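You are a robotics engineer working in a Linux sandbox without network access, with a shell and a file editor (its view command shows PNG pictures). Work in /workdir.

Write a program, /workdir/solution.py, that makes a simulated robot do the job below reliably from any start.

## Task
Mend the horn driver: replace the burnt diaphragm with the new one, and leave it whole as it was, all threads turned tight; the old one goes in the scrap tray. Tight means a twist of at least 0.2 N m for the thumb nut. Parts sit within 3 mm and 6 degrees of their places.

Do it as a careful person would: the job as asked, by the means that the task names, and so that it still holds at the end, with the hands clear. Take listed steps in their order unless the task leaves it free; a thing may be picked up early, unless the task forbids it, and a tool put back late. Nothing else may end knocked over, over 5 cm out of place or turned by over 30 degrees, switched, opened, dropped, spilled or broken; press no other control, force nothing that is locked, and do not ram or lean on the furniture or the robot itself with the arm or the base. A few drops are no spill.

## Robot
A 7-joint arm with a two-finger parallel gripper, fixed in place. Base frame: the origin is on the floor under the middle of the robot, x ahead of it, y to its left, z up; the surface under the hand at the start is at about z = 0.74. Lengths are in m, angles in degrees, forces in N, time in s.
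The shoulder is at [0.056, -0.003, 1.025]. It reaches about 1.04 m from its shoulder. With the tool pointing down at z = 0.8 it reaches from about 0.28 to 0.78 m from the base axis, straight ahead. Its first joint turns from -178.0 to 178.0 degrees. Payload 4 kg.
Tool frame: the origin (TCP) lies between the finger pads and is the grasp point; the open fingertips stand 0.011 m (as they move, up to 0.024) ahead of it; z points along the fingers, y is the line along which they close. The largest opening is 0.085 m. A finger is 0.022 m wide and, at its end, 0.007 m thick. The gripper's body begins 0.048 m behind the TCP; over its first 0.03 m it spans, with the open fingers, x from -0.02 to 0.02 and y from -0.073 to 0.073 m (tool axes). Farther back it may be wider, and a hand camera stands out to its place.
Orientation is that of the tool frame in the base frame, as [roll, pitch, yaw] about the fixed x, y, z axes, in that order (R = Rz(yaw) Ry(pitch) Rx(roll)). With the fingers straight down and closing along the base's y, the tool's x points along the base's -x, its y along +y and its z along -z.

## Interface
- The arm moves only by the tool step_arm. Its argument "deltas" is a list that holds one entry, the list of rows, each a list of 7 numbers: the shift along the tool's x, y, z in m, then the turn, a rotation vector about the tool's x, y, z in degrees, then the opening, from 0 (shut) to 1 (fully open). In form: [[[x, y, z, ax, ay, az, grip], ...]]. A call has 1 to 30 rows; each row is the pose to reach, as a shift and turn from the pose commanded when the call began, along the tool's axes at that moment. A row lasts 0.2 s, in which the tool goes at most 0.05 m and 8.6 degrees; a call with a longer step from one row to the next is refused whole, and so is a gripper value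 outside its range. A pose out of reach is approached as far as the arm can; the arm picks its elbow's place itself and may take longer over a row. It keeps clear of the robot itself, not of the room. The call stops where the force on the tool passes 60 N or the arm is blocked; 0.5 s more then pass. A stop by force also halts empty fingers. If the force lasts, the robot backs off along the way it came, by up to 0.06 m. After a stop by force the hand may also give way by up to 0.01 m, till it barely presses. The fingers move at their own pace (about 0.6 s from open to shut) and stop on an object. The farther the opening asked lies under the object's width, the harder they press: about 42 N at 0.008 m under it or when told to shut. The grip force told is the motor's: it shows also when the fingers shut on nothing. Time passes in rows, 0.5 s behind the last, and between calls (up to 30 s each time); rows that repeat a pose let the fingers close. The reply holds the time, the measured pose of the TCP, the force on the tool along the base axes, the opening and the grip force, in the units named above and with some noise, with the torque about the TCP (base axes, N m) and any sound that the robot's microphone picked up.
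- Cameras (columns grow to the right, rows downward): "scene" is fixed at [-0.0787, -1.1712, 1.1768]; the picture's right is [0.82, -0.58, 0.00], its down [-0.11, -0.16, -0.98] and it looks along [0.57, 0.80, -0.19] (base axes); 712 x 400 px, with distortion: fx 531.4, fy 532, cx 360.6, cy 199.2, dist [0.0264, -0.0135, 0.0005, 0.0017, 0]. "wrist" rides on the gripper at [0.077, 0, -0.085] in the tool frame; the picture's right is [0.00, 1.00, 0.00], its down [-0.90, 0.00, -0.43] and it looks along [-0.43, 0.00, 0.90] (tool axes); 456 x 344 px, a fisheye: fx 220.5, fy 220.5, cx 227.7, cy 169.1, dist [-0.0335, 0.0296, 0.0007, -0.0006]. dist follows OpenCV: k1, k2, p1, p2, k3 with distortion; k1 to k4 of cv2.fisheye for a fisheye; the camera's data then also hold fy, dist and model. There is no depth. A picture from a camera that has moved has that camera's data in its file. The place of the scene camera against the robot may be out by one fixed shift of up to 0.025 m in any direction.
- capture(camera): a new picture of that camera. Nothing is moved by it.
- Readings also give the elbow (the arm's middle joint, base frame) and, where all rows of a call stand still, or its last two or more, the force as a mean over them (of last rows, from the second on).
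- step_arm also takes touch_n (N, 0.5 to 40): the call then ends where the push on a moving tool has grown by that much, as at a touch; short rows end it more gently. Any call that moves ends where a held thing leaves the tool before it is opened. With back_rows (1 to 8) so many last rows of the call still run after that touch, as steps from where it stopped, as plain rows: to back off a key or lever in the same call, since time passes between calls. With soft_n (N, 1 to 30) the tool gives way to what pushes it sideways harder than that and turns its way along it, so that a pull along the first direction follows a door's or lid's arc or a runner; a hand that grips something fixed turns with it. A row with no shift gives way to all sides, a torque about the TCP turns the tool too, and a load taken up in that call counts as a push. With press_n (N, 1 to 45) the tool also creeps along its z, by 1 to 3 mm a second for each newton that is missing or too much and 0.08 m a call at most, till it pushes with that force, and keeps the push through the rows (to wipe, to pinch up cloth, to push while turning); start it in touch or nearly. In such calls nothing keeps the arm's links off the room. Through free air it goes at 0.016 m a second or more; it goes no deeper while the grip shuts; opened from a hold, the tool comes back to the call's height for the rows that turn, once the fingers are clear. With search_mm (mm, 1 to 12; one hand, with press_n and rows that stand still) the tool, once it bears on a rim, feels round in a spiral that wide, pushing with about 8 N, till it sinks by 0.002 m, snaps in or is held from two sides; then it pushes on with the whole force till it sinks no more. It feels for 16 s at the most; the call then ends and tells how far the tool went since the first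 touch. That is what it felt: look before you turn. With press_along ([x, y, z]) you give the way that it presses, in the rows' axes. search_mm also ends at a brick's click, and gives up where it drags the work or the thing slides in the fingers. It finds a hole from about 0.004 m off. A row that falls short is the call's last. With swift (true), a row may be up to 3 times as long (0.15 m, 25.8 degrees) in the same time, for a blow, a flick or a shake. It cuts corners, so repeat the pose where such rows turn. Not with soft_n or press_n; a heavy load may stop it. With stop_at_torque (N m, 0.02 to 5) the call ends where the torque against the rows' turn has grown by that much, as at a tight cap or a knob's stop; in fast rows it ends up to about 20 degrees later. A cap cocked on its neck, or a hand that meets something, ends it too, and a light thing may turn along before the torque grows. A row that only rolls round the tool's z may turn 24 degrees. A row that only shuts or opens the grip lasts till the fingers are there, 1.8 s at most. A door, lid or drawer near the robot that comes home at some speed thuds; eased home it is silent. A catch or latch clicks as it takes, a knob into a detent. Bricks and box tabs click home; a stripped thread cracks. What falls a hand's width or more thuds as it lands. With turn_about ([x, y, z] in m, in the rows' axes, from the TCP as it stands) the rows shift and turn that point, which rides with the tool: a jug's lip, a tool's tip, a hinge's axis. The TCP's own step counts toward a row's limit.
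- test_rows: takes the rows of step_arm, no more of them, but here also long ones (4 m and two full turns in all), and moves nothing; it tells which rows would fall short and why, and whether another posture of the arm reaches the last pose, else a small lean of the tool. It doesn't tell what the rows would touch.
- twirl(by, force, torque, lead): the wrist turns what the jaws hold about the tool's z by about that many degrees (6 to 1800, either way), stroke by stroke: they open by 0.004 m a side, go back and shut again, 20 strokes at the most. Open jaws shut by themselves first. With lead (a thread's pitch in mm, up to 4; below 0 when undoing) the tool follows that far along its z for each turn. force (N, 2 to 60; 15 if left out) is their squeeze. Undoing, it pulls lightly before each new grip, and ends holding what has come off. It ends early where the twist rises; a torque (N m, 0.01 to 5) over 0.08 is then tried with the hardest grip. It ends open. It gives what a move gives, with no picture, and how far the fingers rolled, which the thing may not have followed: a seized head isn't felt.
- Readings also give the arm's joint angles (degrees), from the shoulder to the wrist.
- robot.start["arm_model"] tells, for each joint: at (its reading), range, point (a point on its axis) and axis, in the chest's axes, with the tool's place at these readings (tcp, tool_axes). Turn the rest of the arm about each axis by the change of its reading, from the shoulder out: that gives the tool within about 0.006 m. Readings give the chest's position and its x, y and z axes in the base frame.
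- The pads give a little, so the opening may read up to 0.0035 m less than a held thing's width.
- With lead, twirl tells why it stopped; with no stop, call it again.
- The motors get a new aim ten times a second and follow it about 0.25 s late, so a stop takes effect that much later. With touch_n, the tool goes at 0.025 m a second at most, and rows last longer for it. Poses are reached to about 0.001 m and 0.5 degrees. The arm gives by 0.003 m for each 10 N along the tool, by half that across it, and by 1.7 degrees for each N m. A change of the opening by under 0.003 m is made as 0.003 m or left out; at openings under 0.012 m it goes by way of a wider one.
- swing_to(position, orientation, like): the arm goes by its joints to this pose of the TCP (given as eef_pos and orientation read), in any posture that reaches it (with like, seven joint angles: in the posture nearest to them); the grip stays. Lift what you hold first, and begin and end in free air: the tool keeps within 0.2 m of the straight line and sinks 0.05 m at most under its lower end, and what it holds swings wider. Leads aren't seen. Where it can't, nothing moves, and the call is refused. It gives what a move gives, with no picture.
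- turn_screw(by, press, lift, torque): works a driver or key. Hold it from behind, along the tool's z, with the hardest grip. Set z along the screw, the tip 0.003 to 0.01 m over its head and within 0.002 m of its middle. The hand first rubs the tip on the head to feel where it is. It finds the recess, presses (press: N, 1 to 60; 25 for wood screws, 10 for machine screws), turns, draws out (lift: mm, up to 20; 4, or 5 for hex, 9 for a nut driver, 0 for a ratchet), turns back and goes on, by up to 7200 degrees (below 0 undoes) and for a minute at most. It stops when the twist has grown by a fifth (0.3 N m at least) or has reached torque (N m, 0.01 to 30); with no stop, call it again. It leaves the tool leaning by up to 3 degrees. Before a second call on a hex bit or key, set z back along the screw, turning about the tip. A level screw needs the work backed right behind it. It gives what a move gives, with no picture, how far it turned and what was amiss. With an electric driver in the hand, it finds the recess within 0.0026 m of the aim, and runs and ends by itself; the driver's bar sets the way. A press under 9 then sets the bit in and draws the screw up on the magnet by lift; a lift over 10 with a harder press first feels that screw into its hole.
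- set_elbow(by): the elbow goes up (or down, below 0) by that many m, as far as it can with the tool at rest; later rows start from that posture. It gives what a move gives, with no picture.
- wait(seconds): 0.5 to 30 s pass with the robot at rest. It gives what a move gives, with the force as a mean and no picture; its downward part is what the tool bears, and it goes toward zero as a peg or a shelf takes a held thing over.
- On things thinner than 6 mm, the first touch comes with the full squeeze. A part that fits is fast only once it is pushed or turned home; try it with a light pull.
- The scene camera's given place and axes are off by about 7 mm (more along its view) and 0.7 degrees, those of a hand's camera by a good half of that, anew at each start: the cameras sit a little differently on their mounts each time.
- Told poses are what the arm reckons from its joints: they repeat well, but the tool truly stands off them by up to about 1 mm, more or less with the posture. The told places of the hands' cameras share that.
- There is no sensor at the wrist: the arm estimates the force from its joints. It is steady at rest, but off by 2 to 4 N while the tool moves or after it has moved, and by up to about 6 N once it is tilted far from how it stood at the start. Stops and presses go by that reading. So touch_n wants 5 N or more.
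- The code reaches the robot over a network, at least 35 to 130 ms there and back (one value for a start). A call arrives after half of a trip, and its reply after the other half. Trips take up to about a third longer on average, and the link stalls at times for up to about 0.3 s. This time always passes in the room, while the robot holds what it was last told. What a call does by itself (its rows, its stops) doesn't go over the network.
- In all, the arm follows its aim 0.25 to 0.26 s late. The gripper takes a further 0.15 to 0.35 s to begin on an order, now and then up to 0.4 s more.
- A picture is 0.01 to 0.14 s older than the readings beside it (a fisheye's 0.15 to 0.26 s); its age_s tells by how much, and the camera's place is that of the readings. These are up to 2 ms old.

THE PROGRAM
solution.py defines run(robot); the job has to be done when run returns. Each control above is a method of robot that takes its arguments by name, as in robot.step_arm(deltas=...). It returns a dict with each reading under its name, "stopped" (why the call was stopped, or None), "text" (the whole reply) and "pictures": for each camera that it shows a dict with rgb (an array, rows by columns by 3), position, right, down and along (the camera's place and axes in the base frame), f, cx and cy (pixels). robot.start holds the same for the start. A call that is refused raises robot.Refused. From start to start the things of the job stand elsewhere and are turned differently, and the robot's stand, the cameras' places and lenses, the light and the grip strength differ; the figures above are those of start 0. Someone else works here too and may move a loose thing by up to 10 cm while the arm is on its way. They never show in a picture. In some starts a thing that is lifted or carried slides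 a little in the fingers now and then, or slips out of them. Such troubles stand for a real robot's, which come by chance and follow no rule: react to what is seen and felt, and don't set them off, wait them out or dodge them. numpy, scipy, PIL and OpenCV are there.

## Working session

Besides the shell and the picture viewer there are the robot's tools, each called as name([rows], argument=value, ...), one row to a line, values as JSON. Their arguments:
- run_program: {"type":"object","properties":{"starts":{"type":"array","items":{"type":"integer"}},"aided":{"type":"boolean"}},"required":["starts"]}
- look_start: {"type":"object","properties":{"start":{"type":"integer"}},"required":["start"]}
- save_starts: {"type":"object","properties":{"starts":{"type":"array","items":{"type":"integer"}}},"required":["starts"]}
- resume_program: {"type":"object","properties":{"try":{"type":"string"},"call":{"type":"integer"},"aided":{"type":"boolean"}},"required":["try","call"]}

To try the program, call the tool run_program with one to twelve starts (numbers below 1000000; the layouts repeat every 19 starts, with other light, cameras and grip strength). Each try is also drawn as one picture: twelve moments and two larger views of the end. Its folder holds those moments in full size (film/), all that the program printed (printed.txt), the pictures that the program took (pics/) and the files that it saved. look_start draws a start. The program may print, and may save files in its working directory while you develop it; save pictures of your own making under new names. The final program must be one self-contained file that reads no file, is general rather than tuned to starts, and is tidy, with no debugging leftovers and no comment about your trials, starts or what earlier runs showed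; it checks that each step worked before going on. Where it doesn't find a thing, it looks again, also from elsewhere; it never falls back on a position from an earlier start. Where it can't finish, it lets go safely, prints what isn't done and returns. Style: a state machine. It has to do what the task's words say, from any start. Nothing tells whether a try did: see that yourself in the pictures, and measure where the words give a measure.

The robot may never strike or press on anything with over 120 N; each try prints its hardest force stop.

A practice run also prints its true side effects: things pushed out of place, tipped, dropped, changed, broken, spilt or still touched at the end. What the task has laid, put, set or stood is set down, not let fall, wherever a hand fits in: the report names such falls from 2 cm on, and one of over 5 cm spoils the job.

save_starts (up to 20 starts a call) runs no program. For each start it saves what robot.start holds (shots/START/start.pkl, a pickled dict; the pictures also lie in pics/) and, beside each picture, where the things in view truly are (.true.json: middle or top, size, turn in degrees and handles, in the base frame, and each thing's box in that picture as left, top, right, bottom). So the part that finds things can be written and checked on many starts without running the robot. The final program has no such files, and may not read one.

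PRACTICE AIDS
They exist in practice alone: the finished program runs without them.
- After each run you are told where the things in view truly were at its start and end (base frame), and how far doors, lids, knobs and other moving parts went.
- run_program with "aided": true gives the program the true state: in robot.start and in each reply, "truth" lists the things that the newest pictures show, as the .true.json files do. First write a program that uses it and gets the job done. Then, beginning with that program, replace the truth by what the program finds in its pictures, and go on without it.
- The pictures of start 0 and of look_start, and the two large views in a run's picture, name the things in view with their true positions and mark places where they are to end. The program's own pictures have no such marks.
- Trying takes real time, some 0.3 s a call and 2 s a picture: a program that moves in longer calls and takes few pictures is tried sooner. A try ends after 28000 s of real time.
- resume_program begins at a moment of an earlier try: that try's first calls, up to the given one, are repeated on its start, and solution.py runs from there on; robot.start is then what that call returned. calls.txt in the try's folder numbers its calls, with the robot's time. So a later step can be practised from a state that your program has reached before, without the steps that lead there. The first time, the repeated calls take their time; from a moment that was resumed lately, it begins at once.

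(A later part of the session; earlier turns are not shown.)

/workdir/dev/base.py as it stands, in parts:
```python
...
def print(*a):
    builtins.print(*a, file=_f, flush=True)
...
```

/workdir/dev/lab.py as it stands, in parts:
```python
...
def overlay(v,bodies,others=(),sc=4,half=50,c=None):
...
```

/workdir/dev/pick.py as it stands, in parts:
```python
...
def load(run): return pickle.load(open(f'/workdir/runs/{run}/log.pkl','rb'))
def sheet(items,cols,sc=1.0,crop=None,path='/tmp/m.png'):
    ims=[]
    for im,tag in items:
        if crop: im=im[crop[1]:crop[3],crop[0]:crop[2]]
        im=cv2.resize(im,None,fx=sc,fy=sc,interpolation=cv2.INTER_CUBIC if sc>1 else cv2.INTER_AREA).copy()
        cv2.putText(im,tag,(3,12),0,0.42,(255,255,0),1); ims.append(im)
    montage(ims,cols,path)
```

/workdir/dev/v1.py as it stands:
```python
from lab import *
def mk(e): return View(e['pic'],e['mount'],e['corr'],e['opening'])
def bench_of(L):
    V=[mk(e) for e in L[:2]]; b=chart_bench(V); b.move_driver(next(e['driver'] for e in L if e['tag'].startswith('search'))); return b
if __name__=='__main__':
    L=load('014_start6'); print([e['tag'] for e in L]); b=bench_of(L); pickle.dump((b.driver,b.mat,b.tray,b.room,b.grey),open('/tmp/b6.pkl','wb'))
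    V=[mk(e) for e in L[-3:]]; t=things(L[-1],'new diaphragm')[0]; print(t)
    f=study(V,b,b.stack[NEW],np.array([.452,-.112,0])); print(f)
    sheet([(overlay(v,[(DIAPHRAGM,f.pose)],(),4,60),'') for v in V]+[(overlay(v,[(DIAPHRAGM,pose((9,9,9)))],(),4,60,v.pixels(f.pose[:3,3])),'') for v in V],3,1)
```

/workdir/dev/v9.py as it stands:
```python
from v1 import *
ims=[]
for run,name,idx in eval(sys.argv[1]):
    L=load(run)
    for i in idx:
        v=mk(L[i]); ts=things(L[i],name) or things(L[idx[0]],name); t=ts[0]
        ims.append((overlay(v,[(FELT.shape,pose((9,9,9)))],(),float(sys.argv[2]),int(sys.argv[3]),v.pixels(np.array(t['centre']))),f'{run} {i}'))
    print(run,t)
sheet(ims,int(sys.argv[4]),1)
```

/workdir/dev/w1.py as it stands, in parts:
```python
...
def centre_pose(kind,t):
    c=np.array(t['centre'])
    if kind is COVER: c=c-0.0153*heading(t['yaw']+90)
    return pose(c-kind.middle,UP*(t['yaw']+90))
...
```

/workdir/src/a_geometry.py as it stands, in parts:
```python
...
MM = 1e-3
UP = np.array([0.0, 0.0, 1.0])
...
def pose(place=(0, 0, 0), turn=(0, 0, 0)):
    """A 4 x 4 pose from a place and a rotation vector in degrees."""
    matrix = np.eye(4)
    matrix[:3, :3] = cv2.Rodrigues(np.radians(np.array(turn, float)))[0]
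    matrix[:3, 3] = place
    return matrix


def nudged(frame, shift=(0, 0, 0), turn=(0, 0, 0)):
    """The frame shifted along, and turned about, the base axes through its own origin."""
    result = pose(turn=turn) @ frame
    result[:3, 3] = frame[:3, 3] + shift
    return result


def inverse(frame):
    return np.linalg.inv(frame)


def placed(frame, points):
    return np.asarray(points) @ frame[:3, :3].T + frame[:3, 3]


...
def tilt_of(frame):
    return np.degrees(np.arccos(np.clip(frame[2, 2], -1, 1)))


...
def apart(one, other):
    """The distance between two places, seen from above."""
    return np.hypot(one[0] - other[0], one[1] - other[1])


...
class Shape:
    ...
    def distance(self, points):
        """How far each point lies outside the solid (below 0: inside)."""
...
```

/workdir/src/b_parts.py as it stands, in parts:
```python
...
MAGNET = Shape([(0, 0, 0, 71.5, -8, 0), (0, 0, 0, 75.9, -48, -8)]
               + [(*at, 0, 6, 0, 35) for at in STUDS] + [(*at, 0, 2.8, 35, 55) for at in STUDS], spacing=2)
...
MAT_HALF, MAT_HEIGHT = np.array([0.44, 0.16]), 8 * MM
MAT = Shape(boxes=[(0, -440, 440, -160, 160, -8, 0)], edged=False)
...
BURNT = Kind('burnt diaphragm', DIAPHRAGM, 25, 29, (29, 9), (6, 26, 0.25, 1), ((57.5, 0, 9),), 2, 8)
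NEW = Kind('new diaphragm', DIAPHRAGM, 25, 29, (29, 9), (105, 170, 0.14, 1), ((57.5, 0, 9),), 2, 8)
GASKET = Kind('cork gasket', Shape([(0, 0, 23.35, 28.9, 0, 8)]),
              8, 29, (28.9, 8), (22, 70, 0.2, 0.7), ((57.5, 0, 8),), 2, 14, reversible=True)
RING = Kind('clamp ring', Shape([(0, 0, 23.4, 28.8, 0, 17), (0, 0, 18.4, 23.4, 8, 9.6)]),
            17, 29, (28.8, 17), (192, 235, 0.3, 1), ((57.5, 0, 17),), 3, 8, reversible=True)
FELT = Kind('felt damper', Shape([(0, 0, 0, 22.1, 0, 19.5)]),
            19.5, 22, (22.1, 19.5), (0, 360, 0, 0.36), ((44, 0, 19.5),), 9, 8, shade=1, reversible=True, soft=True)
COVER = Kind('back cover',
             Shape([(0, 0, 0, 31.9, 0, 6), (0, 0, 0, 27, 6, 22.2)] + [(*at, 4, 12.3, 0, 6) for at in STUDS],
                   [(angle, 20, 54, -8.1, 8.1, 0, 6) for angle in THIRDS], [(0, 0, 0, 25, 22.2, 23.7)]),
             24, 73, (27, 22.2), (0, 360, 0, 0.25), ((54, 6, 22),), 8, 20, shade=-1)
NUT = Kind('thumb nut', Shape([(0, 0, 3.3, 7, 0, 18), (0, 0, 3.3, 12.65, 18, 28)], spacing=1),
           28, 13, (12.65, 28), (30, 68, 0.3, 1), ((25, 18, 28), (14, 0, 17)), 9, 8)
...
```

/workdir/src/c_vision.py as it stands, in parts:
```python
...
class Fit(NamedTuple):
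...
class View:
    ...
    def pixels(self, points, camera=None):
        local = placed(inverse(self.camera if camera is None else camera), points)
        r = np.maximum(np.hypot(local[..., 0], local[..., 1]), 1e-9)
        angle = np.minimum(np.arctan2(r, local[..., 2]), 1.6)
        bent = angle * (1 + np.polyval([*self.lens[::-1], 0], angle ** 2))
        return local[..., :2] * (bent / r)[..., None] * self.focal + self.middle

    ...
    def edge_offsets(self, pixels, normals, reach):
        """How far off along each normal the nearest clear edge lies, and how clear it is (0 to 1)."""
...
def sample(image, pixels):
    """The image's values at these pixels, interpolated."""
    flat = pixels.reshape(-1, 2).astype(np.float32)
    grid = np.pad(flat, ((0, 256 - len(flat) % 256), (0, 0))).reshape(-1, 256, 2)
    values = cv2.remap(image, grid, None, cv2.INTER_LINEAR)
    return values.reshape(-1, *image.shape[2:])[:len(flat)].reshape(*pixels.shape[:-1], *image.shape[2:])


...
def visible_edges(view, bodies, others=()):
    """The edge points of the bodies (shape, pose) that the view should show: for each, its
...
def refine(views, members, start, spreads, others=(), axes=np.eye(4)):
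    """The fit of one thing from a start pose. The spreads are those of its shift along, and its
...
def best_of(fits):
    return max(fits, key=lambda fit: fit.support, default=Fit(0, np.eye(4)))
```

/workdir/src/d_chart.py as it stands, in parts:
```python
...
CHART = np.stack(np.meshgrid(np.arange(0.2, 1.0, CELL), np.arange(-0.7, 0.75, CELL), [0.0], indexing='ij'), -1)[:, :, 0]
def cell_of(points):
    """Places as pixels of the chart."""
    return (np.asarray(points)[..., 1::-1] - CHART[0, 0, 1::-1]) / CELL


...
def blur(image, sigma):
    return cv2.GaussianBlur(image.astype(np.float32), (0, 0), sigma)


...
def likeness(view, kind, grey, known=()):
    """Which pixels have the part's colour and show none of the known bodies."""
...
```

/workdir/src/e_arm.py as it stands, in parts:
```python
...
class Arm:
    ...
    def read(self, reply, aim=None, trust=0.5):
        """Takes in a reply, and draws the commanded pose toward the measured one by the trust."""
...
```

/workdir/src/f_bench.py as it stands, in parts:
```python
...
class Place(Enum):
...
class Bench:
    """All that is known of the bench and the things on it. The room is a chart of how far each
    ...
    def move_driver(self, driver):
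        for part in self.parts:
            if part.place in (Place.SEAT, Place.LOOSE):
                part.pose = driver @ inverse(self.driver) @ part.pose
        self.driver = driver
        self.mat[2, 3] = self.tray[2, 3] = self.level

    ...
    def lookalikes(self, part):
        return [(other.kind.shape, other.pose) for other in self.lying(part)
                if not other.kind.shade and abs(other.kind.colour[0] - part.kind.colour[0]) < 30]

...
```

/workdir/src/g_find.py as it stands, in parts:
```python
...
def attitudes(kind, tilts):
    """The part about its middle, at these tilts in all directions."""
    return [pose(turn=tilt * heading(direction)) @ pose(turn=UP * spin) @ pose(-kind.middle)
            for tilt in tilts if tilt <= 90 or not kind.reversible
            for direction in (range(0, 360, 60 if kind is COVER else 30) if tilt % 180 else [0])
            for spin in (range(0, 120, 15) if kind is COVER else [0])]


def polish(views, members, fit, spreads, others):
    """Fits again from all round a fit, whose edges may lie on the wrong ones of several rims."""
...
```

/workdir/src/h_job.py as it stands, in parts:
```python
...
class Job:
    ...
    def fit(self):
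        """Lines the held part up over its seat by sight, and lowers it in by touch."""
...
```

```bash
cd /workdir; cat > dev/w2.py <<'EOF'
from w1 import *
KINDS={k.name:k for k in (BURNT,NEW,GASKET,RING,FELT,COVER,NUT)}
def case(path):
    c=pickle.load(open(path,'rb')); d,mat,tray,room,grey=c['bench']; b=Bench(d,mat.copy(),tray.copy(),room,grey); b.move_driver(d)
    kind=KINDS[c['name']]; hint=c['hint']
    near=sorted([t for t in c['now'] if apart(t['centre'],hint)<0.06],key=lambda t:(t['tilt']<3 and kind is NUT and t['centre'][2]>.85,apart(t['centre'],hint)))
    t=near[0] if near else None
    for p in b.parts: p.place=Place.LOST
    for k,p in b.stack.items():
        ts=c['seen'].get(k.name)
        if k is not kind and ts and ts[0]['tilt'] in (0,180): p.pose=centre_pose(k,ts[0]); p.pose[2,3]+=d[2,3]-.804; p.place=Place.BENCH
    nuts=[u for u in c['seen']['thumb nut'] if u['tilt']<3 and not(kind is NUT and t and apart(u['centre'],t['centre'])<.006)]
    part=b.nuts[2] if kind is NUT else b.stack[kind]
    for p,u in zip([n for n in b.nuts if n is not part],nuts): p.pose=centre_pose(NUT,u); p.pose[2,3]+=d[2,3]-.804; p.place=Place.BENCH
    return c,[mk(e) for e in c['views']],b,part,hint,t
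def error(part,fit,t):
    if t is None: return None
    c=np.array(t['centre']); tt=t['tilt']; ft=tilt_of(fit.pose)
    if part.kind is COVER:
        s=placed(fit.pose,part.kind.skin); e=max(np.linalg.norm(placed(fit.pose,part.kind.middle)-c)-.0155,0)
    else: e=np.linalg.norm(placed(fit.pose,part.kind.middle)-c)
    if part.kind.reversible: tt,ft=min(tt,180-tt),min(ft,180-ft)
    return e*1e3,ft-tt
if __name__=='__main__':
    import collections
    rows=collections.defaultdict(list)
    for f in sorted(glob.glob('/workdir/bm/*.pkl')):
        c=pickle.load(open(f,'rb')); near=[t for t in c['now'] if apart(t['centre'],c['hint'])<0.06]
        key=(c['name'],c['run'][9:],tuple(np.round(near[0]['centre'],2)) if near else None,near[0]['tilt'] if near else tuple((c['hint'][:2]/.05).round()))
        rows[key].append(f)
    keep=[f for k,v in rows.items() for f in v[:2 if k[2] else 1]]
    for k,v in rows.items():
        for f in v:
            if f not in keep: os.remove(f)
    cnt=collections.Counter((k[0],k[2] is not None) for k in rows); print(len(keep),cnt)
    for k in sorted(rows,key=str):
        if k[2] and k[3] not in (0,): print(k[0][:8],k[1],[float(x) for x in k[2]],k[3],os.path.basename(rows[k][0]))
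EOF
python dev/w2.py
```

```text
178 Counter({('felt damper', False): 40, ('thumb nut', True): 33, ('new diaphragm', True): 30, ('felt damper', True): 14, ('back cover', True): 10, ('cork gasket', True): 9, ('clamp ring', True): 9, ('burnt diaphragm', True): 8, ('thumb nut', False): 5, ('back cover', False): 4, ('new diaphragm', False): 2, ('cork gasket', False): 2})
back cov 48 [0.42, 0.33, 0.76] 5 016_48_29.pkl
back cov 49 [0.61, 0.26, 0.76] 180 016_49_202.pkl
back cov 50 [0.63, 0.13, 0.78] 19 016_50_34.pkl
back cov 56 [0.63, 0.28, 0.77] 21 016_56_37.pkl
back cov 57 [0.72, 0.09, 0.76] 180 016_57_103.pkl
back cov 58 [0.53, -0.07, 0.85] 68 016_58_124.pkl
back cov 63 [0.64, 0.13, 0.83] 68 016_63_125.pkl
burnt di 46 [0.63, -0.14, 0.78] 23 016_46_110.pkl
burnt di 56 [0.63, 0.03, 0.77] 11 016_56_64.pkl
burnt di 71 [0.7, -0.26, 0.78] 39 016_71_66.pkl
clamp ri 46 [0.64, 0.15, 0.76] 180 016_46_140.pkl
clamp ri 49 [0.63, 0.08, 0.82] 29 016_49_55.pkl
clamp ri 53 [0.69, -0.0, 0.76] 180 016_53_97.pkl
clamp ri 53 [0.69, -0.01, 0.76] 180 016_53_48.pkl
clamp ri 57 [0.6, 0.03, 0.82] 29 016_57_86.pkl
clamp ri 57 [0.6, 0.04, 0.85] 42 016_57_52.pkl
cork gas 58 [0.65, -0.14, 0.75] 180 016_58_86.pkl
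cork gas 63 [0.65, 0.04, 0.82] 27 016_63_56.pkl
cork gas 71 [0.72, -0.14, 0.75] 180 016_71_91.pkl
felt dam 46 [0.45, 0.04, 0.77] 90 016_46_41.pkl
felt dam 46 [0.5, 0.1, 0.76] 180 016_46_152.pkl
felt dam 49 [0.62, 0.09, 0.85] 24 016_49_102.pkl
felt dam 50 [0.63, 0.03, 0.84] 21 016_50_115.pkl
new diap 44 [0.45, -0.11, 0.76] 14 015_44_11.pkl
new diap 50 [0.62, -0.0, 0.82] 10 016_50_93.pkl
new diap 54 [0.45, -0.1, 0.76] 14 015_54_10.pkl
new diap 55 [0.5, -0.14, 0.76] 15 015_55_10.pkl
new diap 56 [0.55, 0.0, 0.77] 20 016_56_78.pkl
new diap 58 [0.57, -0.04, 0.82] 11 016_58_73.pkl
new diap 61 [0.64, 0.09, 0.78] 43 016_61_101.pkl
new diap 63 [0.45, -0.11, 0.76] 14 016_63_10.pkl
new diap 63 [0.59, 0.02, 0.84] 58 016_63_75.pkl
thumb nu 46 [0.62, 0.26, 0.76] 72 016_46_169.pkl
thumb nu 49 [0.52, 0.21, 0.76] 72 016_49_16.pkl
thumb nu 53 [0.5, 0.33, 0.76] 90 016_53_128.pkl
thumb nu 56 [0.49, 0.11, 0.76] 90 016_56_141.pkl
thumb nu 56 [0.52, 0.15, 0.76] 180 016_56_133.pkl
thumb nu 57 [0.66, -0.12, 0.76] 71 016_57_28.pkl
thumb nu 58 [0.6, -0.2, 0.76] 72 016_58_20.pkl
thumb nu 58 [0.66, 0.16, 0.76] 90 016_58_31.pkl
thumb nu 61 [0.74, 0.02, 0.76] 71 016_61_227.pkl
```

```bash
cd /workdir; cat > dev/w3.py <<'EOF'
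from w2 import *
def grain(view,s=2.5):
    xx,xy,yy=np.moveaxis(view.slopes,-1,0)
    return blur(np.dstack([xx-yy,2*xy])/(xx+yy+0.035**2)[...,None],s)
def gaps(self,points,without=None):
    gaps = points[:, 2] - self.level + MAT_HEIGHT
    for shape, frame in [(MAT, self.mat), *self.bodies(without)]:
        near = (np.hypot(*(points - frame[:3, 3])[:, :2].T) < 0.11) | (shape is MAT)
        if near.any(): gaps[near] = np.minimum(gaps[near], shape.distance(placed(inverse(frame), points[near])))
    return gaps
def relief(b,hint,part):
    near=np.hypot(*(CHART-hint)[...,:2].T).T<0.07+part.kind.radius*MM
    levels=b.level+np.arange(-9,130,2)*MM
    inside=gaps(b,(CHART[near][:,None]+levels[:,None]*UP).reshape(-1,3),part).reshape(-1,len(levels))<0
    h=np.full(near.shape,b.level,np.float32); h[near]=np.where(inside,levels,0).max(1)+MM
    return h
def tint_of(v,b,part): return cv2.dilate(likeness(v,part.kind,b.grey,b.lookalikes(part)),None)
def likely_poses(views,b,part,hint,CW=0.5,S=2.5):
    kind=part.kind; H=relief(b,hint,part)
    places=hint+np.mgrid[-45:46:3,-45:46:3,0:1].reshape(3,-1).T*MM
    maps=[grain(v,S)*(1-CW+CW*blur(tint_of(v,b,part),1.5))[...,None] for v in views]
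    fits=[]
    for att in attitudes(kind,(0,15,30,45,60,75,90,110,130,148,164,180)):
        skin=placed(att,kind.skin); skin=skin[skin[:,2]<=np.median(skin[:,2])+MM]; skin=skin[::1+len(skin)//150]*(0.93,0.93,1)
        rest=places+UP*(sample(H,cell_of(places[:,None]+skin))-skin[:,2]).max(1)[:,None]
        votes=0
        for v,g in zip(views,maps):
            _,pts,_,n=visible_edges(v,[(kind.shape,nudged(att,rest[len(rest)//2]))])
            some=slice(None,None,1+len(pts)//50); pts,n=placed(att,pts[some]),n[some]
            wave=np.c_[n[:,0]**2-n[:,1]**2,2*n[:,0]*n[:,1]]
            votes=votes+(sample(g,v.pixels(rest[:,None]+pts))*wave).sum((1,2))/(len(pts)+5)
        fits.append(Fit(np.max(votes),nudged(att,rest[np.argmax(votes)])))
    return sorted(fits,key=lambda f:-f.support)
def features(views,b,part,fit,others,tints):
    bodies=[(part.kind.shape,fit.pose)]; n=m=0; col=0; both=0
    for v,t in zip(views,tints):
        _,_,px,nn=visible_edges(v,bodies,others); n+=len(px); m+=len(visible_edges(v,bodies)[2])
        if len(px):
            c=sample(t,px); col+=c.sum(); o,cl=v.edge_offsets(px,nn,1.5); both+=(c*cl*np.exp(-o**2)).sum()
    g=gaps(b,placed(fit.pose,part.kind.skin),part)
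    return dict(sup=fit.support,vis=n/max(m,1),col=col/max(n,1),both=both/(n+10),gap=g.min()*1e3,pen=(g<-1.5*MM).mean())
if __name__=='__main__':
    out={}
    for f in sorted(glob.glob('/workdir/bm/*.pkl'))[int(sys.argv[1])::2]:
        c,V,b,part,hint,t=case(f); t0=time.time(); kind=part.kind
        others=[(s,fr) for s,fr in b.bodies(part) if apart(fr[:3,3],hint)<0.2]; tints=[tint_of(v,b,part) for v in V]
        S=likely_poses(V,b,part,hint); t1=time.time()
        sp=(3,3,3,8,8,8); R=[refine(V,kind.members,s.pose,sp,others) for s in S[:12]]
        P=polish(V,kind.members,best_of(R),sp,others)
        rec=[dict(features(V,b,part,r,others,tints),err=error(part,r,t),pose=r.pose) for r in [P]+R]
        out[os.path.basename(f)]=dict(name=kind.name,t=t,old=c['old'],rec=rec,starts=[(s.support,error(part,s,t)) for s in S[:12]])
        p=rec[0]; print(os.path.basename(f)[:-4],kind.name[:8],t and t['tilt'],'old',c['old'],' '.join(f'{k} {p[k]:.2f}' for k in ('sup','vis','col','gap','pen')),'err',p['err'] and np.round(p['err']),'start',t and np.round(error(part,S[0],t)),'%.2f'%S[0].support,'%.0f+%.0fs'%(t1-t0,time.time()-t1),flush=True)
    pickle.dump(out,open(f'/tmp/w3_{sys.argv[1]}.pkl','wb'))
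EOF
export OMP_NUM_THREADS=1 OPENBLAS_NUM_THREADS=1; (python dev/w3.py 0 > /tmp/w3_0.txt 2>&1 &); timeout 570 python dev/w3.py 1 > /tmp/w3_1.txt 2>&1 & sleep 200; cat /tmp/w3_?.txt | cut -c1-170
```

```text
Traceback (most recent call last):
  File "/workdir/dev/w3.py", line 47, in <module>
    S=likely_poses(V,b,part,hint); t1=time.time()
  File "/workdir/dev/w3.py", line 21, in likely_poses
    maps=[grain(v,S)*(1-CW+CW*blur(tint_of(v,b,part),1.5))[...,None] for v in views]
          ~~~~~~~~~~^~~~~~~~~~~~~~~~~~~~~~~~~~~~~~~~~~~~~~~~~~~~~~~~
ValueError: operands could not be broadcast together with shapes (688,912,2) (344,456,1) 
Traceback (most recent call last):
  File "/workdir/dev/w3.py", line 47, in <module>
    S=likely_poses(V,b,part,hint); t1=time.time()
  File "/workdir/dev/w3.py", line 21, in likely_poses
    maps=[grain(v,S)*(1-CW+CW*blur(tint_of(v,b,part),1.5))[...,None] for v in views]
          ~~~~~~~~~~^~~~~~~~~~~~~~~~~~~~~~~~~~~~~~~~~~~~~~~~~~~~~~~~
ValueError: operands could not be broadcast together with shapes (688,912,2) (344,456,1) 
```

```bash
cd /workdir; python - <<'EOF'
s=open('dev/w3.py').read()
s=s.replace("return blur(np.dstack([xx-yy,2*xy])/(xx+yy+0.035**2)[...,None],s)","return cv2.resize(blur(np.dstack([xx-yy,2*xy])/(xx+yy+0.035**2)[...,None],s),view.rgb.shape[1::-1])")
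open('dev/w3.py','w').write(s)
EOF
export OMP_NUM_THREADS=1 OPENBLAS_NUM_THREADS=1; (setsid python dev/w3.py 0 > /tmp/w3_0.txt 2>&1 &); (setsid python dev/w3.py 1 > /tmp/w3_1.txt 2>&1 &) ; sleep 45; cat /tmp/w3_?.txt | cut -c1-170
```

```text
bash: line 122: setsid: command not found
bash: line 122: setsid: command not found
```

```bash
cd /workdir; export OMP_NUM_THREADS=1 OPENBLAS_NUM_THREADS=1; (nohup python dev/w3.py 0 > /tmp/w3_0.txt 2>&1 &); (nohup python dev/w3.py 1 > /tmp/w3_1.txt 2>&1 &) ; sleep 45; cat /tmp/w3_?.txt | cut -c1-170
```

```text
015_38_10 new diap 0 old 0.68 sup 0.68 vis 1.00 col 1.00 gap -0.17 pen 0.00 err [1. 1.] start [1. 0.] 1.41 4+3s
015_40_10 new diap 0 old 0.65 sup 0.65 vis 1.00 col 1.00 gap 0.17 pen 0.00 err [1. 0.] start [1. 0.] 1.53 4+3s
015_41_10 new diap 0 old 0.71 sup 0.71 vis 1.00 col 1.00 gap 0.12 pen 0.00 err [1. 0.] start [2. 0.] 1.46 4+3s
015_43_11 new diap 0 old 0.64 sup 0.64 vis 1.00 col 1.00 gap 1.17 pen 0.00 err [2. 0.] start [1. 0.] 1.49 4+3s
015_44_72 felt dam 0 old 0.69 sup 0.69 vis 1.00 col 0.67 gap -1.96 pen 0.07 err [2. 1.] start [1. 0.] 1.10 2+2s
015_47_10 new diap 0 old 0.55 sup 0.56 vis 1.00 col 1.00 gap 0.05 pen 0.00 err [1. 0.] start [1. 0.] 1.45 4+4s
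015_39_10 new diap 0 old 0.67 sup 0.67 vis 1.00 col 1.00 gap -0.34 pen 0.00 err [0. 0.] start [0. 0.] 1.49 4+4s
015_40_81 thumb nu 0 old 0.82 sup 0.82 vis 1.00 col 0.85 gap 0.58 pen 0.00 err [1. 2.] start [1. 0.] 1.61 3+3s
015_42_10 new diap 0 old 0.7 sup 0.70 vis 1.00 col 0.99 gap -0.16 pen 0.00 err [0. 0.] start [1. 0.] 1.39 3+3s
015_44_11 new diap 14 old 0.67 sup 0.67 vis 1.00 col 0.99 gap -0.80 pen 0.00 err [ 1. -0.] start [1. 1.] 1.27 3+3s
015_45_10 new diap 0 old 0.6 sup 0.61 vis 1.00 col 1.00 gap -0.22 pen 0.00 err [1. 1.] start [1. 0.] 1.35 3+4s
015_52_10 new diap 0 old 0.65 sup 0.66 vis 1.00 col 1.00 gap 0.14 pen 0.00 err [1. 1.] start [1. 0.] 1.45 3+4s
```

```bash
cd /workdir; grep -h -B5 -A3 "do not hold" runs/016_*/out.txt | grep -v "stops so far" | cut -c1-260 | head -70
```

```text
    grasp w 44.0 open 58.0 rest 0 at [620.4  97.7 861.8] tw 134 [ 0. -0.] cpu 0
    p42 fit_driver 0.67 err [-0.7 -0.2  0.5] yaw 0.3 
    p42 fit_lying 0.77 err [-1.5  0.4  0.7] tilt 0.0/0 
TAKE FELT DAMPER (SEAT) call 181 t 567 real 1144
    p43 fit_lying 0.65 err [-1.1  0.2  0.7] tilt 0.0/0 
  SETBACK the fingers do not hold the felt damper | at [619.4  98.3 901.7] [143.2  -0.2   0. ] [-10.2, 48.7, -42.0, 70.9, 32.1, 72.0, 111.6] 
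LOCATE FELT DAMPER (SEAT) call 187 t 576 real 1166
    grasp w 44.0 open 58.0 rest 0 at [619.5  98.4 861.8] tw 103 [ 0. -0.] cpu 0
    p44 fit_driver 0.67 err [-1.  -0.3  0.5] yaw 0.2 
--
    grasp w 44.0 open 58.0 rest 0 at [548.6 -28.  779.3] tw -19 [-0.  0.] cpu 0
    p94 fit_lying 0.56 err [-0.4 -0.1  0.2] tilt 0.0/0 
TAKE FELT DAMPER (BENCH) call 340 t 846 real 1739
    p95 fit_lying 0.56 err [-0.2  0.4  0.2] tilt 0.0/0 
    >> 344 step_arm {} stopped in row 1: the held thing left the tool; the commanded pose is now the measured one [-3.3, 43.5, 0.2, 96.6, -0.2, 40.1, -18.7]
  SETBACK the fingers do not hold the felt damper | at [549.3 -27.6 819.1] [-22.2  -0.    0.2] [-3.2, 39.4, 0.3, 95.2, -0.2, 45.5, -18.7] 
LOCATE FELT DAMPER (BENCH) call 346 t 856 real 1761
    grasp w 44.0 open 58.0 rest 0 at [549.6 -28.1 779.3] tw 11 [-0.  0.] cpu 0
    p96 fit_lying 0.65 err [0.  0.2 0.2] tilt 0.0/0 
--
LOCATE FELT DAMPER (ASTRAY) call 542 t 1382 real 2727
    grasp w 44.0 open 58.0 rest 0 at [616.7  88.4 861.8] tw -91 [-0.  0.] cpu 0
    p184 fit_lying 0.39 err [-0.5 -2.9 -5.3] tilt 0.0/24 
TAKE FELT DAMPER (ASTRAY) call 544 t 1384 real 2731
    p185 fit_lying 0.37 err [-0.1 -4.2 -5.3] tilt 0.0/24 
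  SETBACK the fingers do not hold the felt damper | at [616.5  88.6 901.6] [-82.4  -0.2  -0. ] [17.3, 41.6, 15.6, 73.6, -11.1, 66.4, -83.4] 
LOCATE FELT DAMPER (ASTRAY) call 550 t 1393 real 2751
    grasp w 44.0 open 58.0 rest 0 at [616.5  89.1 861.8] tw -121 [-0.  0.] cpu 0
    p186 fit_lying 0.42 err [-1.1 -5.  -3.3] tilt 0.0/21 
--
    grasp w 57.5 open 71.5 rest 0 at [637.8 -25.5 825.7] tw 34 [-0.5 -0.9] cpu 2
    p69 fit_lying 0.67 err [ 0.3 -1.2 -0.7] tilt 1.1/0 
TAKE BURNT DIAPHRAGM (ASTRAY) call 253 t 679 real 1370
    p70 fit_lying 0.55 err [-0.2 -0.4 -0.7] tilt 1.1/0 
    >> 257 step_arm {} stopped in row 1: the held thing left the tool; the commanded pose is now the measured one [-20.5, 53.0, -36.6, 73.8, 32.5, 62.8, 12.2]
  SETBACK the fingers do not hold the burnt diaphragm | at [637.5 -24.9 873.5] [31.6 -0.1 -0.6] [-20.7, 50.1, -37.5, 71.6, 30.6, 67.4, 13.7] 
LOCATE BURNT DIAPHRAGM (ASTRAY) call 259 t 687 real 1385
    grasp w 57.5 open 71.5 rest 0 at [637.1 -26.1 825.7] tw 4 [-0.5 -0.9] cpu 1
    p71 fit_lying 0.64 err [-0.4 -0.9 -0.7] tilt 1.1/0 
TAKE BURNT DIAPHRAGM (ASTRAY) call 261 t 690 real 1390
    p72 fit_lying 0.53 err [-0.7 -0.4 -0.7] tilt 1.1/0 
  SETBACK the fingers do not hold the burnt diaphragm | at [637.3 -26.7 865.3] [ 1.5 -0.6 -0.8] [-17.4, 48.5, -29.8, 72.7, 25.2, 64.2, -13.1] 
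LOCATE BURNT DIAPHRAGM (ASTRAY) call 267 t 698 real 1402
    grasp w 57.5 open 71.5 rest 0 at [633.1 -24.4 825.6] tw -26 [-0.5 -0.9] cpu 2
    p73 fit_lying 0.68 err [ 0.4 -0.2 -0.7] tilt 1.1/0 
```

```bash
cd /workdir; grep -l "do not hold" runs/016_*/out.txt; grep -n -A22 "SEARCH BURNT" runs/016_start50/out.txt | grep -v "stops so far" | cut -c1-200 | head -44; sed -n 250,275p runs/016_start50/calls.txt; grep -n -B12 "do not hold" runs/016_start49/out.txt | head -30 | cut -c1-200; sed -n 178,192p runs/016_start49/calls.txt
```

```text
runs/016_start49/out.txt
runs/016_start50/out.txt
114:SEARCH BURNT DIAPHRAGM (LOST) call 241 t 644 real 1316
115-    p68 study 0.64 err [ 1.  -0.6 -0.7] tilt 1.1/0 hint [642. -28.] cpu 12
116-LOCATE BURNT DIAPHRAGM (ASTRAY) call 251 t 662 real 1354
117-    grasp w 57.5 open 71.5 rest 0 at [637.8 -25.5 825.7] tw 34 [-0.5 -0.9] cpu 2
118-    p69 fit_lying 0.67 err [ 0.3 -1.2 -0.7] tilt 1.1/0 
119-TAKE BURNT DIAPHRAGM (ASTRAY) call 253 t 679 real 1370
120-    p70 fit_lying 0.55 err [-0.2 -0.4 -0.7] tilt 1.1/0 
121-    >> 257 step_arm {} stopped in row 1: the held thing left the tool; the commanded pose is now the measured one [-20.5, 53.0, -36.6, 73.8, 32.5, 62.8, 12.2]
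122-  SETBACK the fingers do not hold the burnt diaphragm | at [637.5 -24.9 873.5] [31.6 -0.1 -0.6] [-20.7, 50.1, -37.5, 71.6, 30.6, 67.4, 13.7] 
123-LOCATE BURNT DIAPHRAGM (ASTRAY) call 259 t 687 real 1385
124-    grasp w 57.5 open 71.5 rest 0 at [637.1 -26.1 825.7] tw 4 [-0.5 -0.9] cpu 1
125-    p71 fit_lying 0.64 err [-0.4 -0.9 -0.7] tilt 1.1/0 
126-TAKE BURNT DIAPHRAGM (ASTRAY) call 261 t 690 real 1390
127-    p72 fit_lying 0.53 err [-0.7 -0.4 -0.7] tilt 1.1/0 
128-  SETBACK the fingers do not hold the burnt diaphragm | at [637.3 -26.7 865.3] [ 1.5 -0.6 -0.8] [-17.4, 48.5, -29.8, 72.7, 25.2, 64.2, -13.1] 
129-LOCATE BURNT DIAPHRAGM (ASTRAY) call 267 t 698 real 1402
130-    grasp w 57.5 open 71.5 rest 0 at [633.1 -24.4 825.6] tw -26 [-0.5 -0.9] cpu 2
131-    p73 fit_lying 0.68 err [ 0.4 -0.2 -0.7] tilt 1.1/0 
132-LOCATE BURNT DIAPHRAGM (ASTRAY) call 269 t 701 real 1412
133-    grasp w 57.5 open 71.5 rest 0 at [638.2 -32.1 825.7] tw -145 [-0.5 -0.9] cpu 2
134-    p74 fit_lying 0.71 err [ 2.  -0.3 -0.7] tilt 1.1/0 
135-TAKE BURNT DIAPHRAGM (ASTRAY) call 271 t 708 real 1429
136-    p75 fit_lying 0.53 err [ 2.   0.1 -0.7] tilt 1.1/0 
--
141:SEARCH BURNT DIAPHRAGM (LOST) call 278 t 720 real 1453
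142-    p80 study 0.67 err [ 0.3 -1.2  0.8] tilt 0.0/0 hint [ 630. -252.] cpu 12
143-LOCATE BURNT DIAPHRAGM (BENCH) call 288 t 737 real 1516
144-    grasp w 57.5 open 71.5 rest 0 at [ 626.3 -250.2  769.7] tw 100 [-0. -0.] cpu 0
145-    p81 fit_lying 0.70 err [ 0.4 -0.7  0.8] tilt 0.0/0 
146-TAKE BURNT DIAPHRAGM (BENCH) call 290 t 751 real 1528
147-    p82 fit_lying 0.65 err [ 0.1 -0.2  0.8] tilt 0.0/0 
148-    p83 fit_held 0.63 err [ 0.5 -0.3 -0.3] tilt 0.1/0 hold [-0.6  0.3 21.5] open 57.1 
149-SCRAP BURNT DIAPHRAGM (HAND) call 296 t 758 real 1547
150-    p85 fit_held 0.55 err [ 0.3  0.1 -0.2] tilt 0.2/0 hold [-0.7  0.3 21.5] open 57.1 
151-    touch 0.1 lateral [ 0.3 -0. ] at [ 652.8 -380.2  773.8] tw 3 [0.3 0.1] [-37.4, 73.4, -21.3, 30.8, 20.9, 78.1, -3.6]
152-    p86 fit_lying 0.63 err [-0.5 -0.4  0.8] tilt 0.0/0 
153-LOCATE NEW DIAPHRAGM (BENCH) call 305 t 774 real 1587
154-    grasp w 57.5 open 71.5 rest 0 at [ 496.  -245.9  769.7] tw 1 [-0. -0.] cpu 0
155-    p87 fit_lying 0.58 err [ 0.3 -1.1  0.8] tilt 0.0/0 
156-TAKE NEW DIAPHRAGM (BENCH) call 307 t 778 real 1593
157-    p88 fit_lying 0.57 err [ 0.1 -0.9  0.8] tilt 0.0/0 
158-    p89 fit_held 0.50 err [-1.1 -0.9  0. ] tilt 0.1/0 hold [-1.2  0.5 21.6] open 58.1 
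159-FIT NEW DIAPHRAGM (HAND) call 313 t 785 real 1608
160-  INJECTED DROP new diaphragm [632.5  23.7 892.2] from driver 1.6 gripping False
250 662.1 s step_arm
251 662.1 s capture
252 678.6 s step_arm
253 678.6 s capture
254 679.9 s step_arm
255 682.9 s step_arm
256 682.9 s capture
257 685.3 s step_arm
258 686.4 s step_arm
259 687.4 s step_arm
260 689.8 s step_arm
261 689.9 s capture
262 690.9 s step_arm
263 693.9 s step_arm
264 693.9 s capture
265 695.5 s step_arm
266 697.1 s step_arm
267 698.0 s step_arm
268 701.4 s step_arm
269 701.5 s capture
270 707.7 s step_arm
271 707.7 s capture
272 708.9 s step_arm
273 711.8 s step_arm
274 711.9 s capture
275 713.9 s step_arm
56-  INJECTED DROP back cover [621.  298.1 828.3] from driver 200.4 gripping False
57-  SETBACK the back cover has slipped out | at [621.  298.1 828.3] [83.4  0.2  0.3] [12.2, 61.9, -41.2, 56.7, 37.1, 72.8, 36.1] 
58-SEARCH BACK COVER (LOST) call 158 t 503 real 1022
59-  SETBACK the arm does not get to where it has to | at [847.9 -97.9 861.8] [ 69.6  -1.8 -14.6] [-9.0, 73.3, -16.0, 15.1, 15.9, 77.4, 74.4] 
60-SEARCH BACK COVER (LOST) call 168 t 523 real 1054
61-    p41 study 0.65 err [-0.9 -0.4  0.1] tilt 0.3/0 yaw -0.2 hint [626. 288.] cpu 20
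62-LOCATE FELT DAMPER (SEAT) call 179 t 543 real 1119
63-    grasp w 44.0 open 58.0 rest 0 at [620.4  97.7 861.8] tw 134 [ 0. -0.] cpu 0
64-    p42 fit_driver 0.67 err [-0.7 -0.2  0.5] yaw 0.3 
65-    p42 fit_lying 0.77 err [-1.5  0.4  0.7] tilt 0.0/0 
66-TAKE FELT DAMPER (SEAT) call 181 t 567 real 1144
67-    p43 fit_lying 0.65 err [-1.1  0.2  0.7] tilt 0.0/0 
68:  SETBACK the fingers do not hold the felt damper | at [619.4  98.3 901.7] [143.2  -0.2   0. ] [-10.2, 48.7, -42.0, 70.9, 32.1, 72.0, 111.6] 
--
167-FIT CLAMP RING (HAND) call 331 t 830 real 1704
168-    p92 fit_held 0.67 err [-1.1  0.2  0.9] tilt 0.0/0 hold [ 0.  -0.5 22.6] open 57.2 
169-    p92 fit_driver 0.54 err [-1.   0.1  0.5] yaw -0.4 
170-    touch -0.1 lateral [ 0.2 -0.1] at [619.6  97.6 844.1] tw -32 [ 0.  -0.4] [9.6, 45.4, -0.2, 76.7, 0.1, 57.5, -32.0]
171-    p93 fit_driver 0.62 err [-1.1  0.1  0.5] yaw -0.3 
172-    p93 fit_lying 0.72 err [-1.5  0.4  1. ] tilt 0.0/0 
173-LOCATE FELT DAMPER (BENCH) call 338 t 842 real 1732
174-    grasp w 44.0 open 58.0 rest 0 at [548.6 -28.  779.3] tw -19 [-0.  0.] cpu 0
175-    p94 fit_lying 0.56 err [-0.4 -0.1  0.2] tilt 0.0/0 
176-TAKE FELT DAMPER (BENCH) call 340 t 846 real 1739
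177-    p95 fit_lying 0.56 err [-0.2  0.4  0.2] tilt 0.0/0 
178-    >> 344 step_arm {} stopped in row 1: the held thing left the tool; the commanded pose is now the measured one [-3.3, 43.5, 0.2, 96.6, -0.2, 40.1, -18.7]
179:  SETBACK the fingers do not hold the felt damper | at [549.3 -27.6 819.1] [-22.2  -0.    0.2] [-3.2, 39.4, 0.3, 95.2, -0.2, 45.5, -18.7] 
--
212-    p172 study 0.18 err [ -5.4  66.5 -31.8] tilt 0.0/24 hint [642. 204.] cpu 8
213-    p175 study 0.14 no truth hint [396. 628.] cpu 4
178 543.0 s step_arm
179 543.1 s capture
180 566.7 s step_arm
181 566.8 s capture
182 568.0 s step_arm
183 571.0 s step_arm
184 571.2 s capture
185 573.3 s step_arm
186 574.5 s step_arm
187 575.6 s step_arm
188 577.6 s step_arm
189 577.7 s capture
190 578.9 s step_arm
191 581.9 s step_arm
192 582.0 s capture
```

```bash
cd /workdir; python dev/v9.py "[('016_start50','burnt diaphragm',[69,70,72,73,75,76])]" 2 100 3 2>&1 | cut -c1-300; sed -n 136,141p runs/016_start50/out.txt | cut -c1-200; cat /tmp/w3_?.txt | wc -l
```

```text
016_start50 {'name': 'burnt diaphragm', 'centre': [0.638, -0.032, 0.822], 'size': [0.058, 0.057, 0.025], 'yaw': -122.0, 'tilt': 0, 'foot_top_z': [0.809, 0.835]}
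    p75 fit_lying 0.53 err [ 2.   0.1 -0.7] tilt 1.1/0 
    p76 fit_held 0.54 err [ 1.2 -0.8 -1.3] tilt 1.1/0 hold [ 1.   0.2 25.6] open 56.4 
SCRAP BURNT DIAPHRAGM (HAND) call 277 t 715 real 1447
    >> 278 step_arm {} stopped in row 15: the held thing left the tool; the commanded pose is now the measured one [-28.0, 56.1, -11.3, 49.1, 9.7, 74.7, -51.6]
  SETBACK the burnt diaphragm has slipped out | at [ 659.2 -264.   873.3] [-70.7  -0.3  -0.7] [-28.0, 56.1, -11.3, 49.1, 9.7, 74.7, -51.6] stopped in row 15: the held thing left the tool; the commande
SEARCH BURNT DIAPHRAGM (LOST) call 278 t 720 real 1453
27
```

View /tmp/m.png

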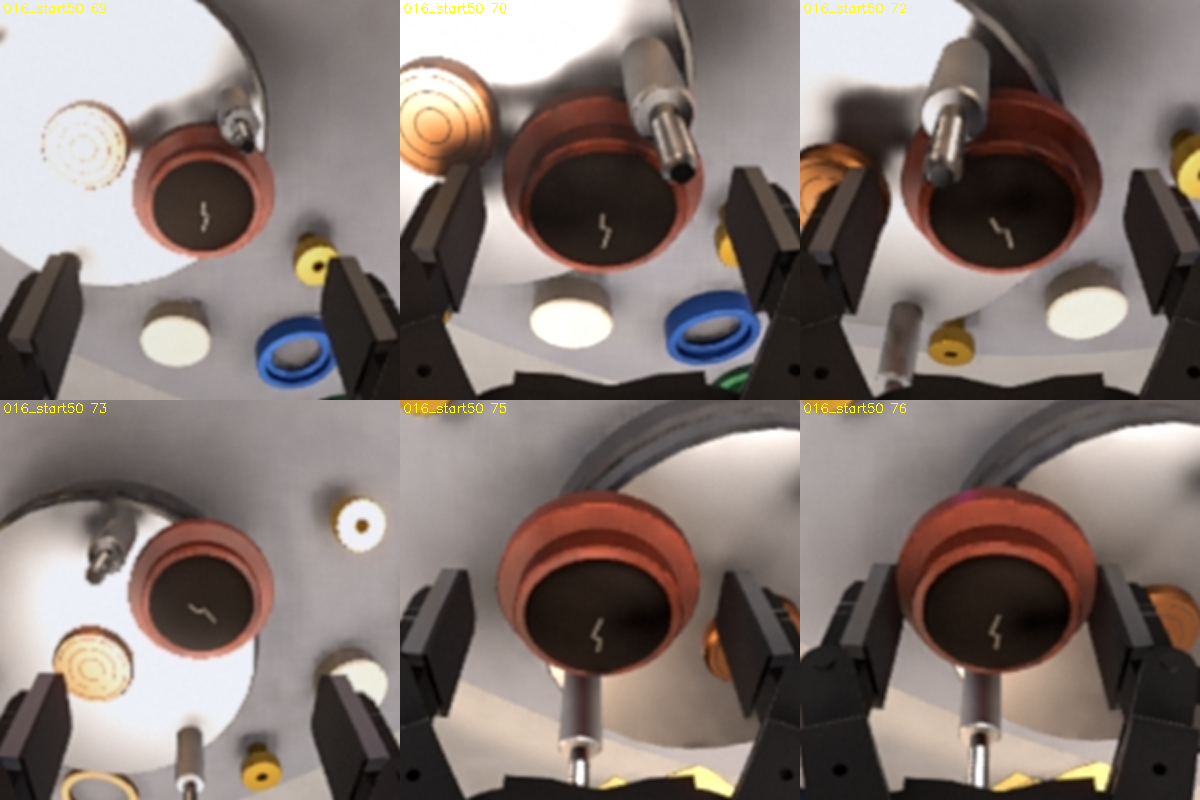

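```bash
cd /workdir; cat > /tmp/a.py <<'EOF'
from v1 import *
L=load('016_start50')
for i in (6,60,62,64,69,73,93):
    print(i,L[i]['tag'],[(t['name'],t.get('centre'),t.get('size'),t.get('foot_top_z'),t['tilt']) for t in L[i]['truth'] if any(k in t['name'] for k in ('magnet','diaphr','plug'))])
ims=[]
for i in range(len(L)):
    if L[i]['tag'].startswith('fit new'): print(i,end=' ')
for i in (65,66,67,68,69,73):
    v=mk(L[i]); ims.append((overlay(v,[(MAGNET,L[i]['driver'])],(),2,100,v.pixels(L[i]['driver'][:3,3])),str(i)))
sheet(ims,3,1)
EOF
cd dev; python /tmp/a.py 2>&1 || PYTHONPATH=/workdir/dev python /tmp/a.py
```

```text
Traceback (most recent call last):
  File "/tmp/a.py", line 1, in <module>
    from v1 import *
ModuleNotFoundError: No module named 'v1'Traceback (most recent call last):
  File "/tmp/a.py", line 1, in <module>
    from v1 import *
  File "/workdir/dev/v1.py", line 1, in <module>
    from lab import *
  File "/workdir/dev/lab.py", line 2, in <module>
    from pick import *
  File "/workdir/dev/pick.py", line 1, in <module>
    import sys,pickle,cv2,numpy as np
ModuleNotFoundError: No module named 'cv2'
```

View /tmp/m.png

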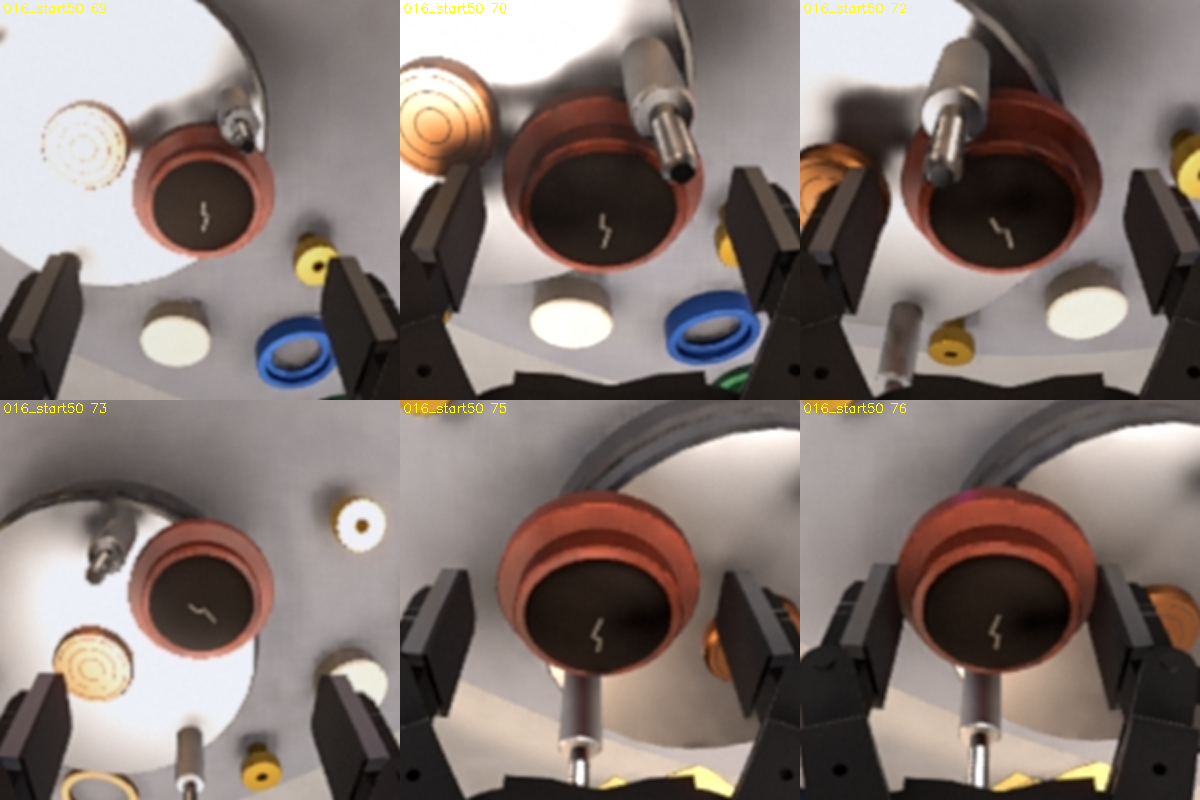

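```bash
cd /workdir; cp /tmp/a.py dev/a.py; python dev/a.py
```

```text
6 calibrate [('driver magnet', [0.63, 0.027, 0.803], [0.152, 0.152, 0.111], [0.748, 0.859], 0), ('new diaphragm', [0.496, -0.245, 0.76], [0.058, 0.057, 0.025], [0.748, 0.773], 0), ('burnt diaphragm', [0.63, 0.027, 0.816], [0.058, 0.057, 0.025], [0.804, 0.829], 0)]
60 set_down cork gasket [('driver magnet', [0.63, 0.026, 0.803], [0.152, 0.152, 0.111], [0.748, 0.859], 0), ('new diaphragm', [0.496, -0.245, 0.76], [0.058, 0.057, 0.025], [0.748, 0.773], 0), ('burnt diaphragm', [0.631, 0.026, 0.816], [0.058, 0.057, 0.025], [0.804, 0.829], 0)]
62 locate burnt diaphragm [('driver magnet', [0.63, 0.026, 0.803], [0.152, 0.152, 0.111], [0.748, 0.859], 0), ('new diaphragm', [0.496, -0.245, 0.76], [0.058, 0.057, 0.025], [0.748, 0.773], 0), ('burnt diaphragm', [0.631, 0.026, 0.816], [0.058, 0.057, 0.025], [0.804, 0.829], 0)]
64 take burnt diaphragm [('driver magnet', [0.63, 0.026, 0.803], [0.152, 0.152, 0.111], [0.748, 0.859], 0), ('new diaphragm', [0.496, -0.245, 0.76], [0.058, 0.057, 0.025], [0.748, 0.773], 0), ('burnt diaphragm', [0.632, 0.027, 0.824], [0.058, 0.057, 0.025], [0.812, 0.837], 0)]
69 locate burnt diaphragm [('driver magnet', [0.63, 0.026, 0.803], [0.152, 0.152, 0.111], [0.748, 0.859], 0), ('new diaphragm', [0.496, -0.245, 0.76], [0.058, 0.057, 0.025], [0.748, 0.773], 0), ('burnt diaphragm', [0.637, -0.025, 0.816], [0.058, 0.057, 0.025], [0.804, 0.829], 0)]
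73 locate burnt diaphragm [('driver magnet', [0.63, 0.026, 0.803], [0.152, 0.152, 0.111], [0.748, 0.859], 0), ('new diaphragm', [0.496, -0.245, 0.76], [0.058, 0.057, 0.025], [0.748, 0.773], 0), ('burnt diaphragm', [0.638, -0.032, 0.816], [0.058, 0.057, 0.025], [0.804, 0.829], 0)]
93 search new diaphragm [('driver magnet', [0.63, 0.026, 0.803], [0.152, 0.152, 0.111], [0.748, 0.859], 0), ('new diaphragm', [0.619, -0.002, 0.821], [0.058, 0.057, 0.025], [0.802, 0.841], 10), ('burnt diaphragm', [0.653, -0.38, 0.764], [0.058, 0.057, 0.025], [0.752, 0.777], 0)]
97 98 
```

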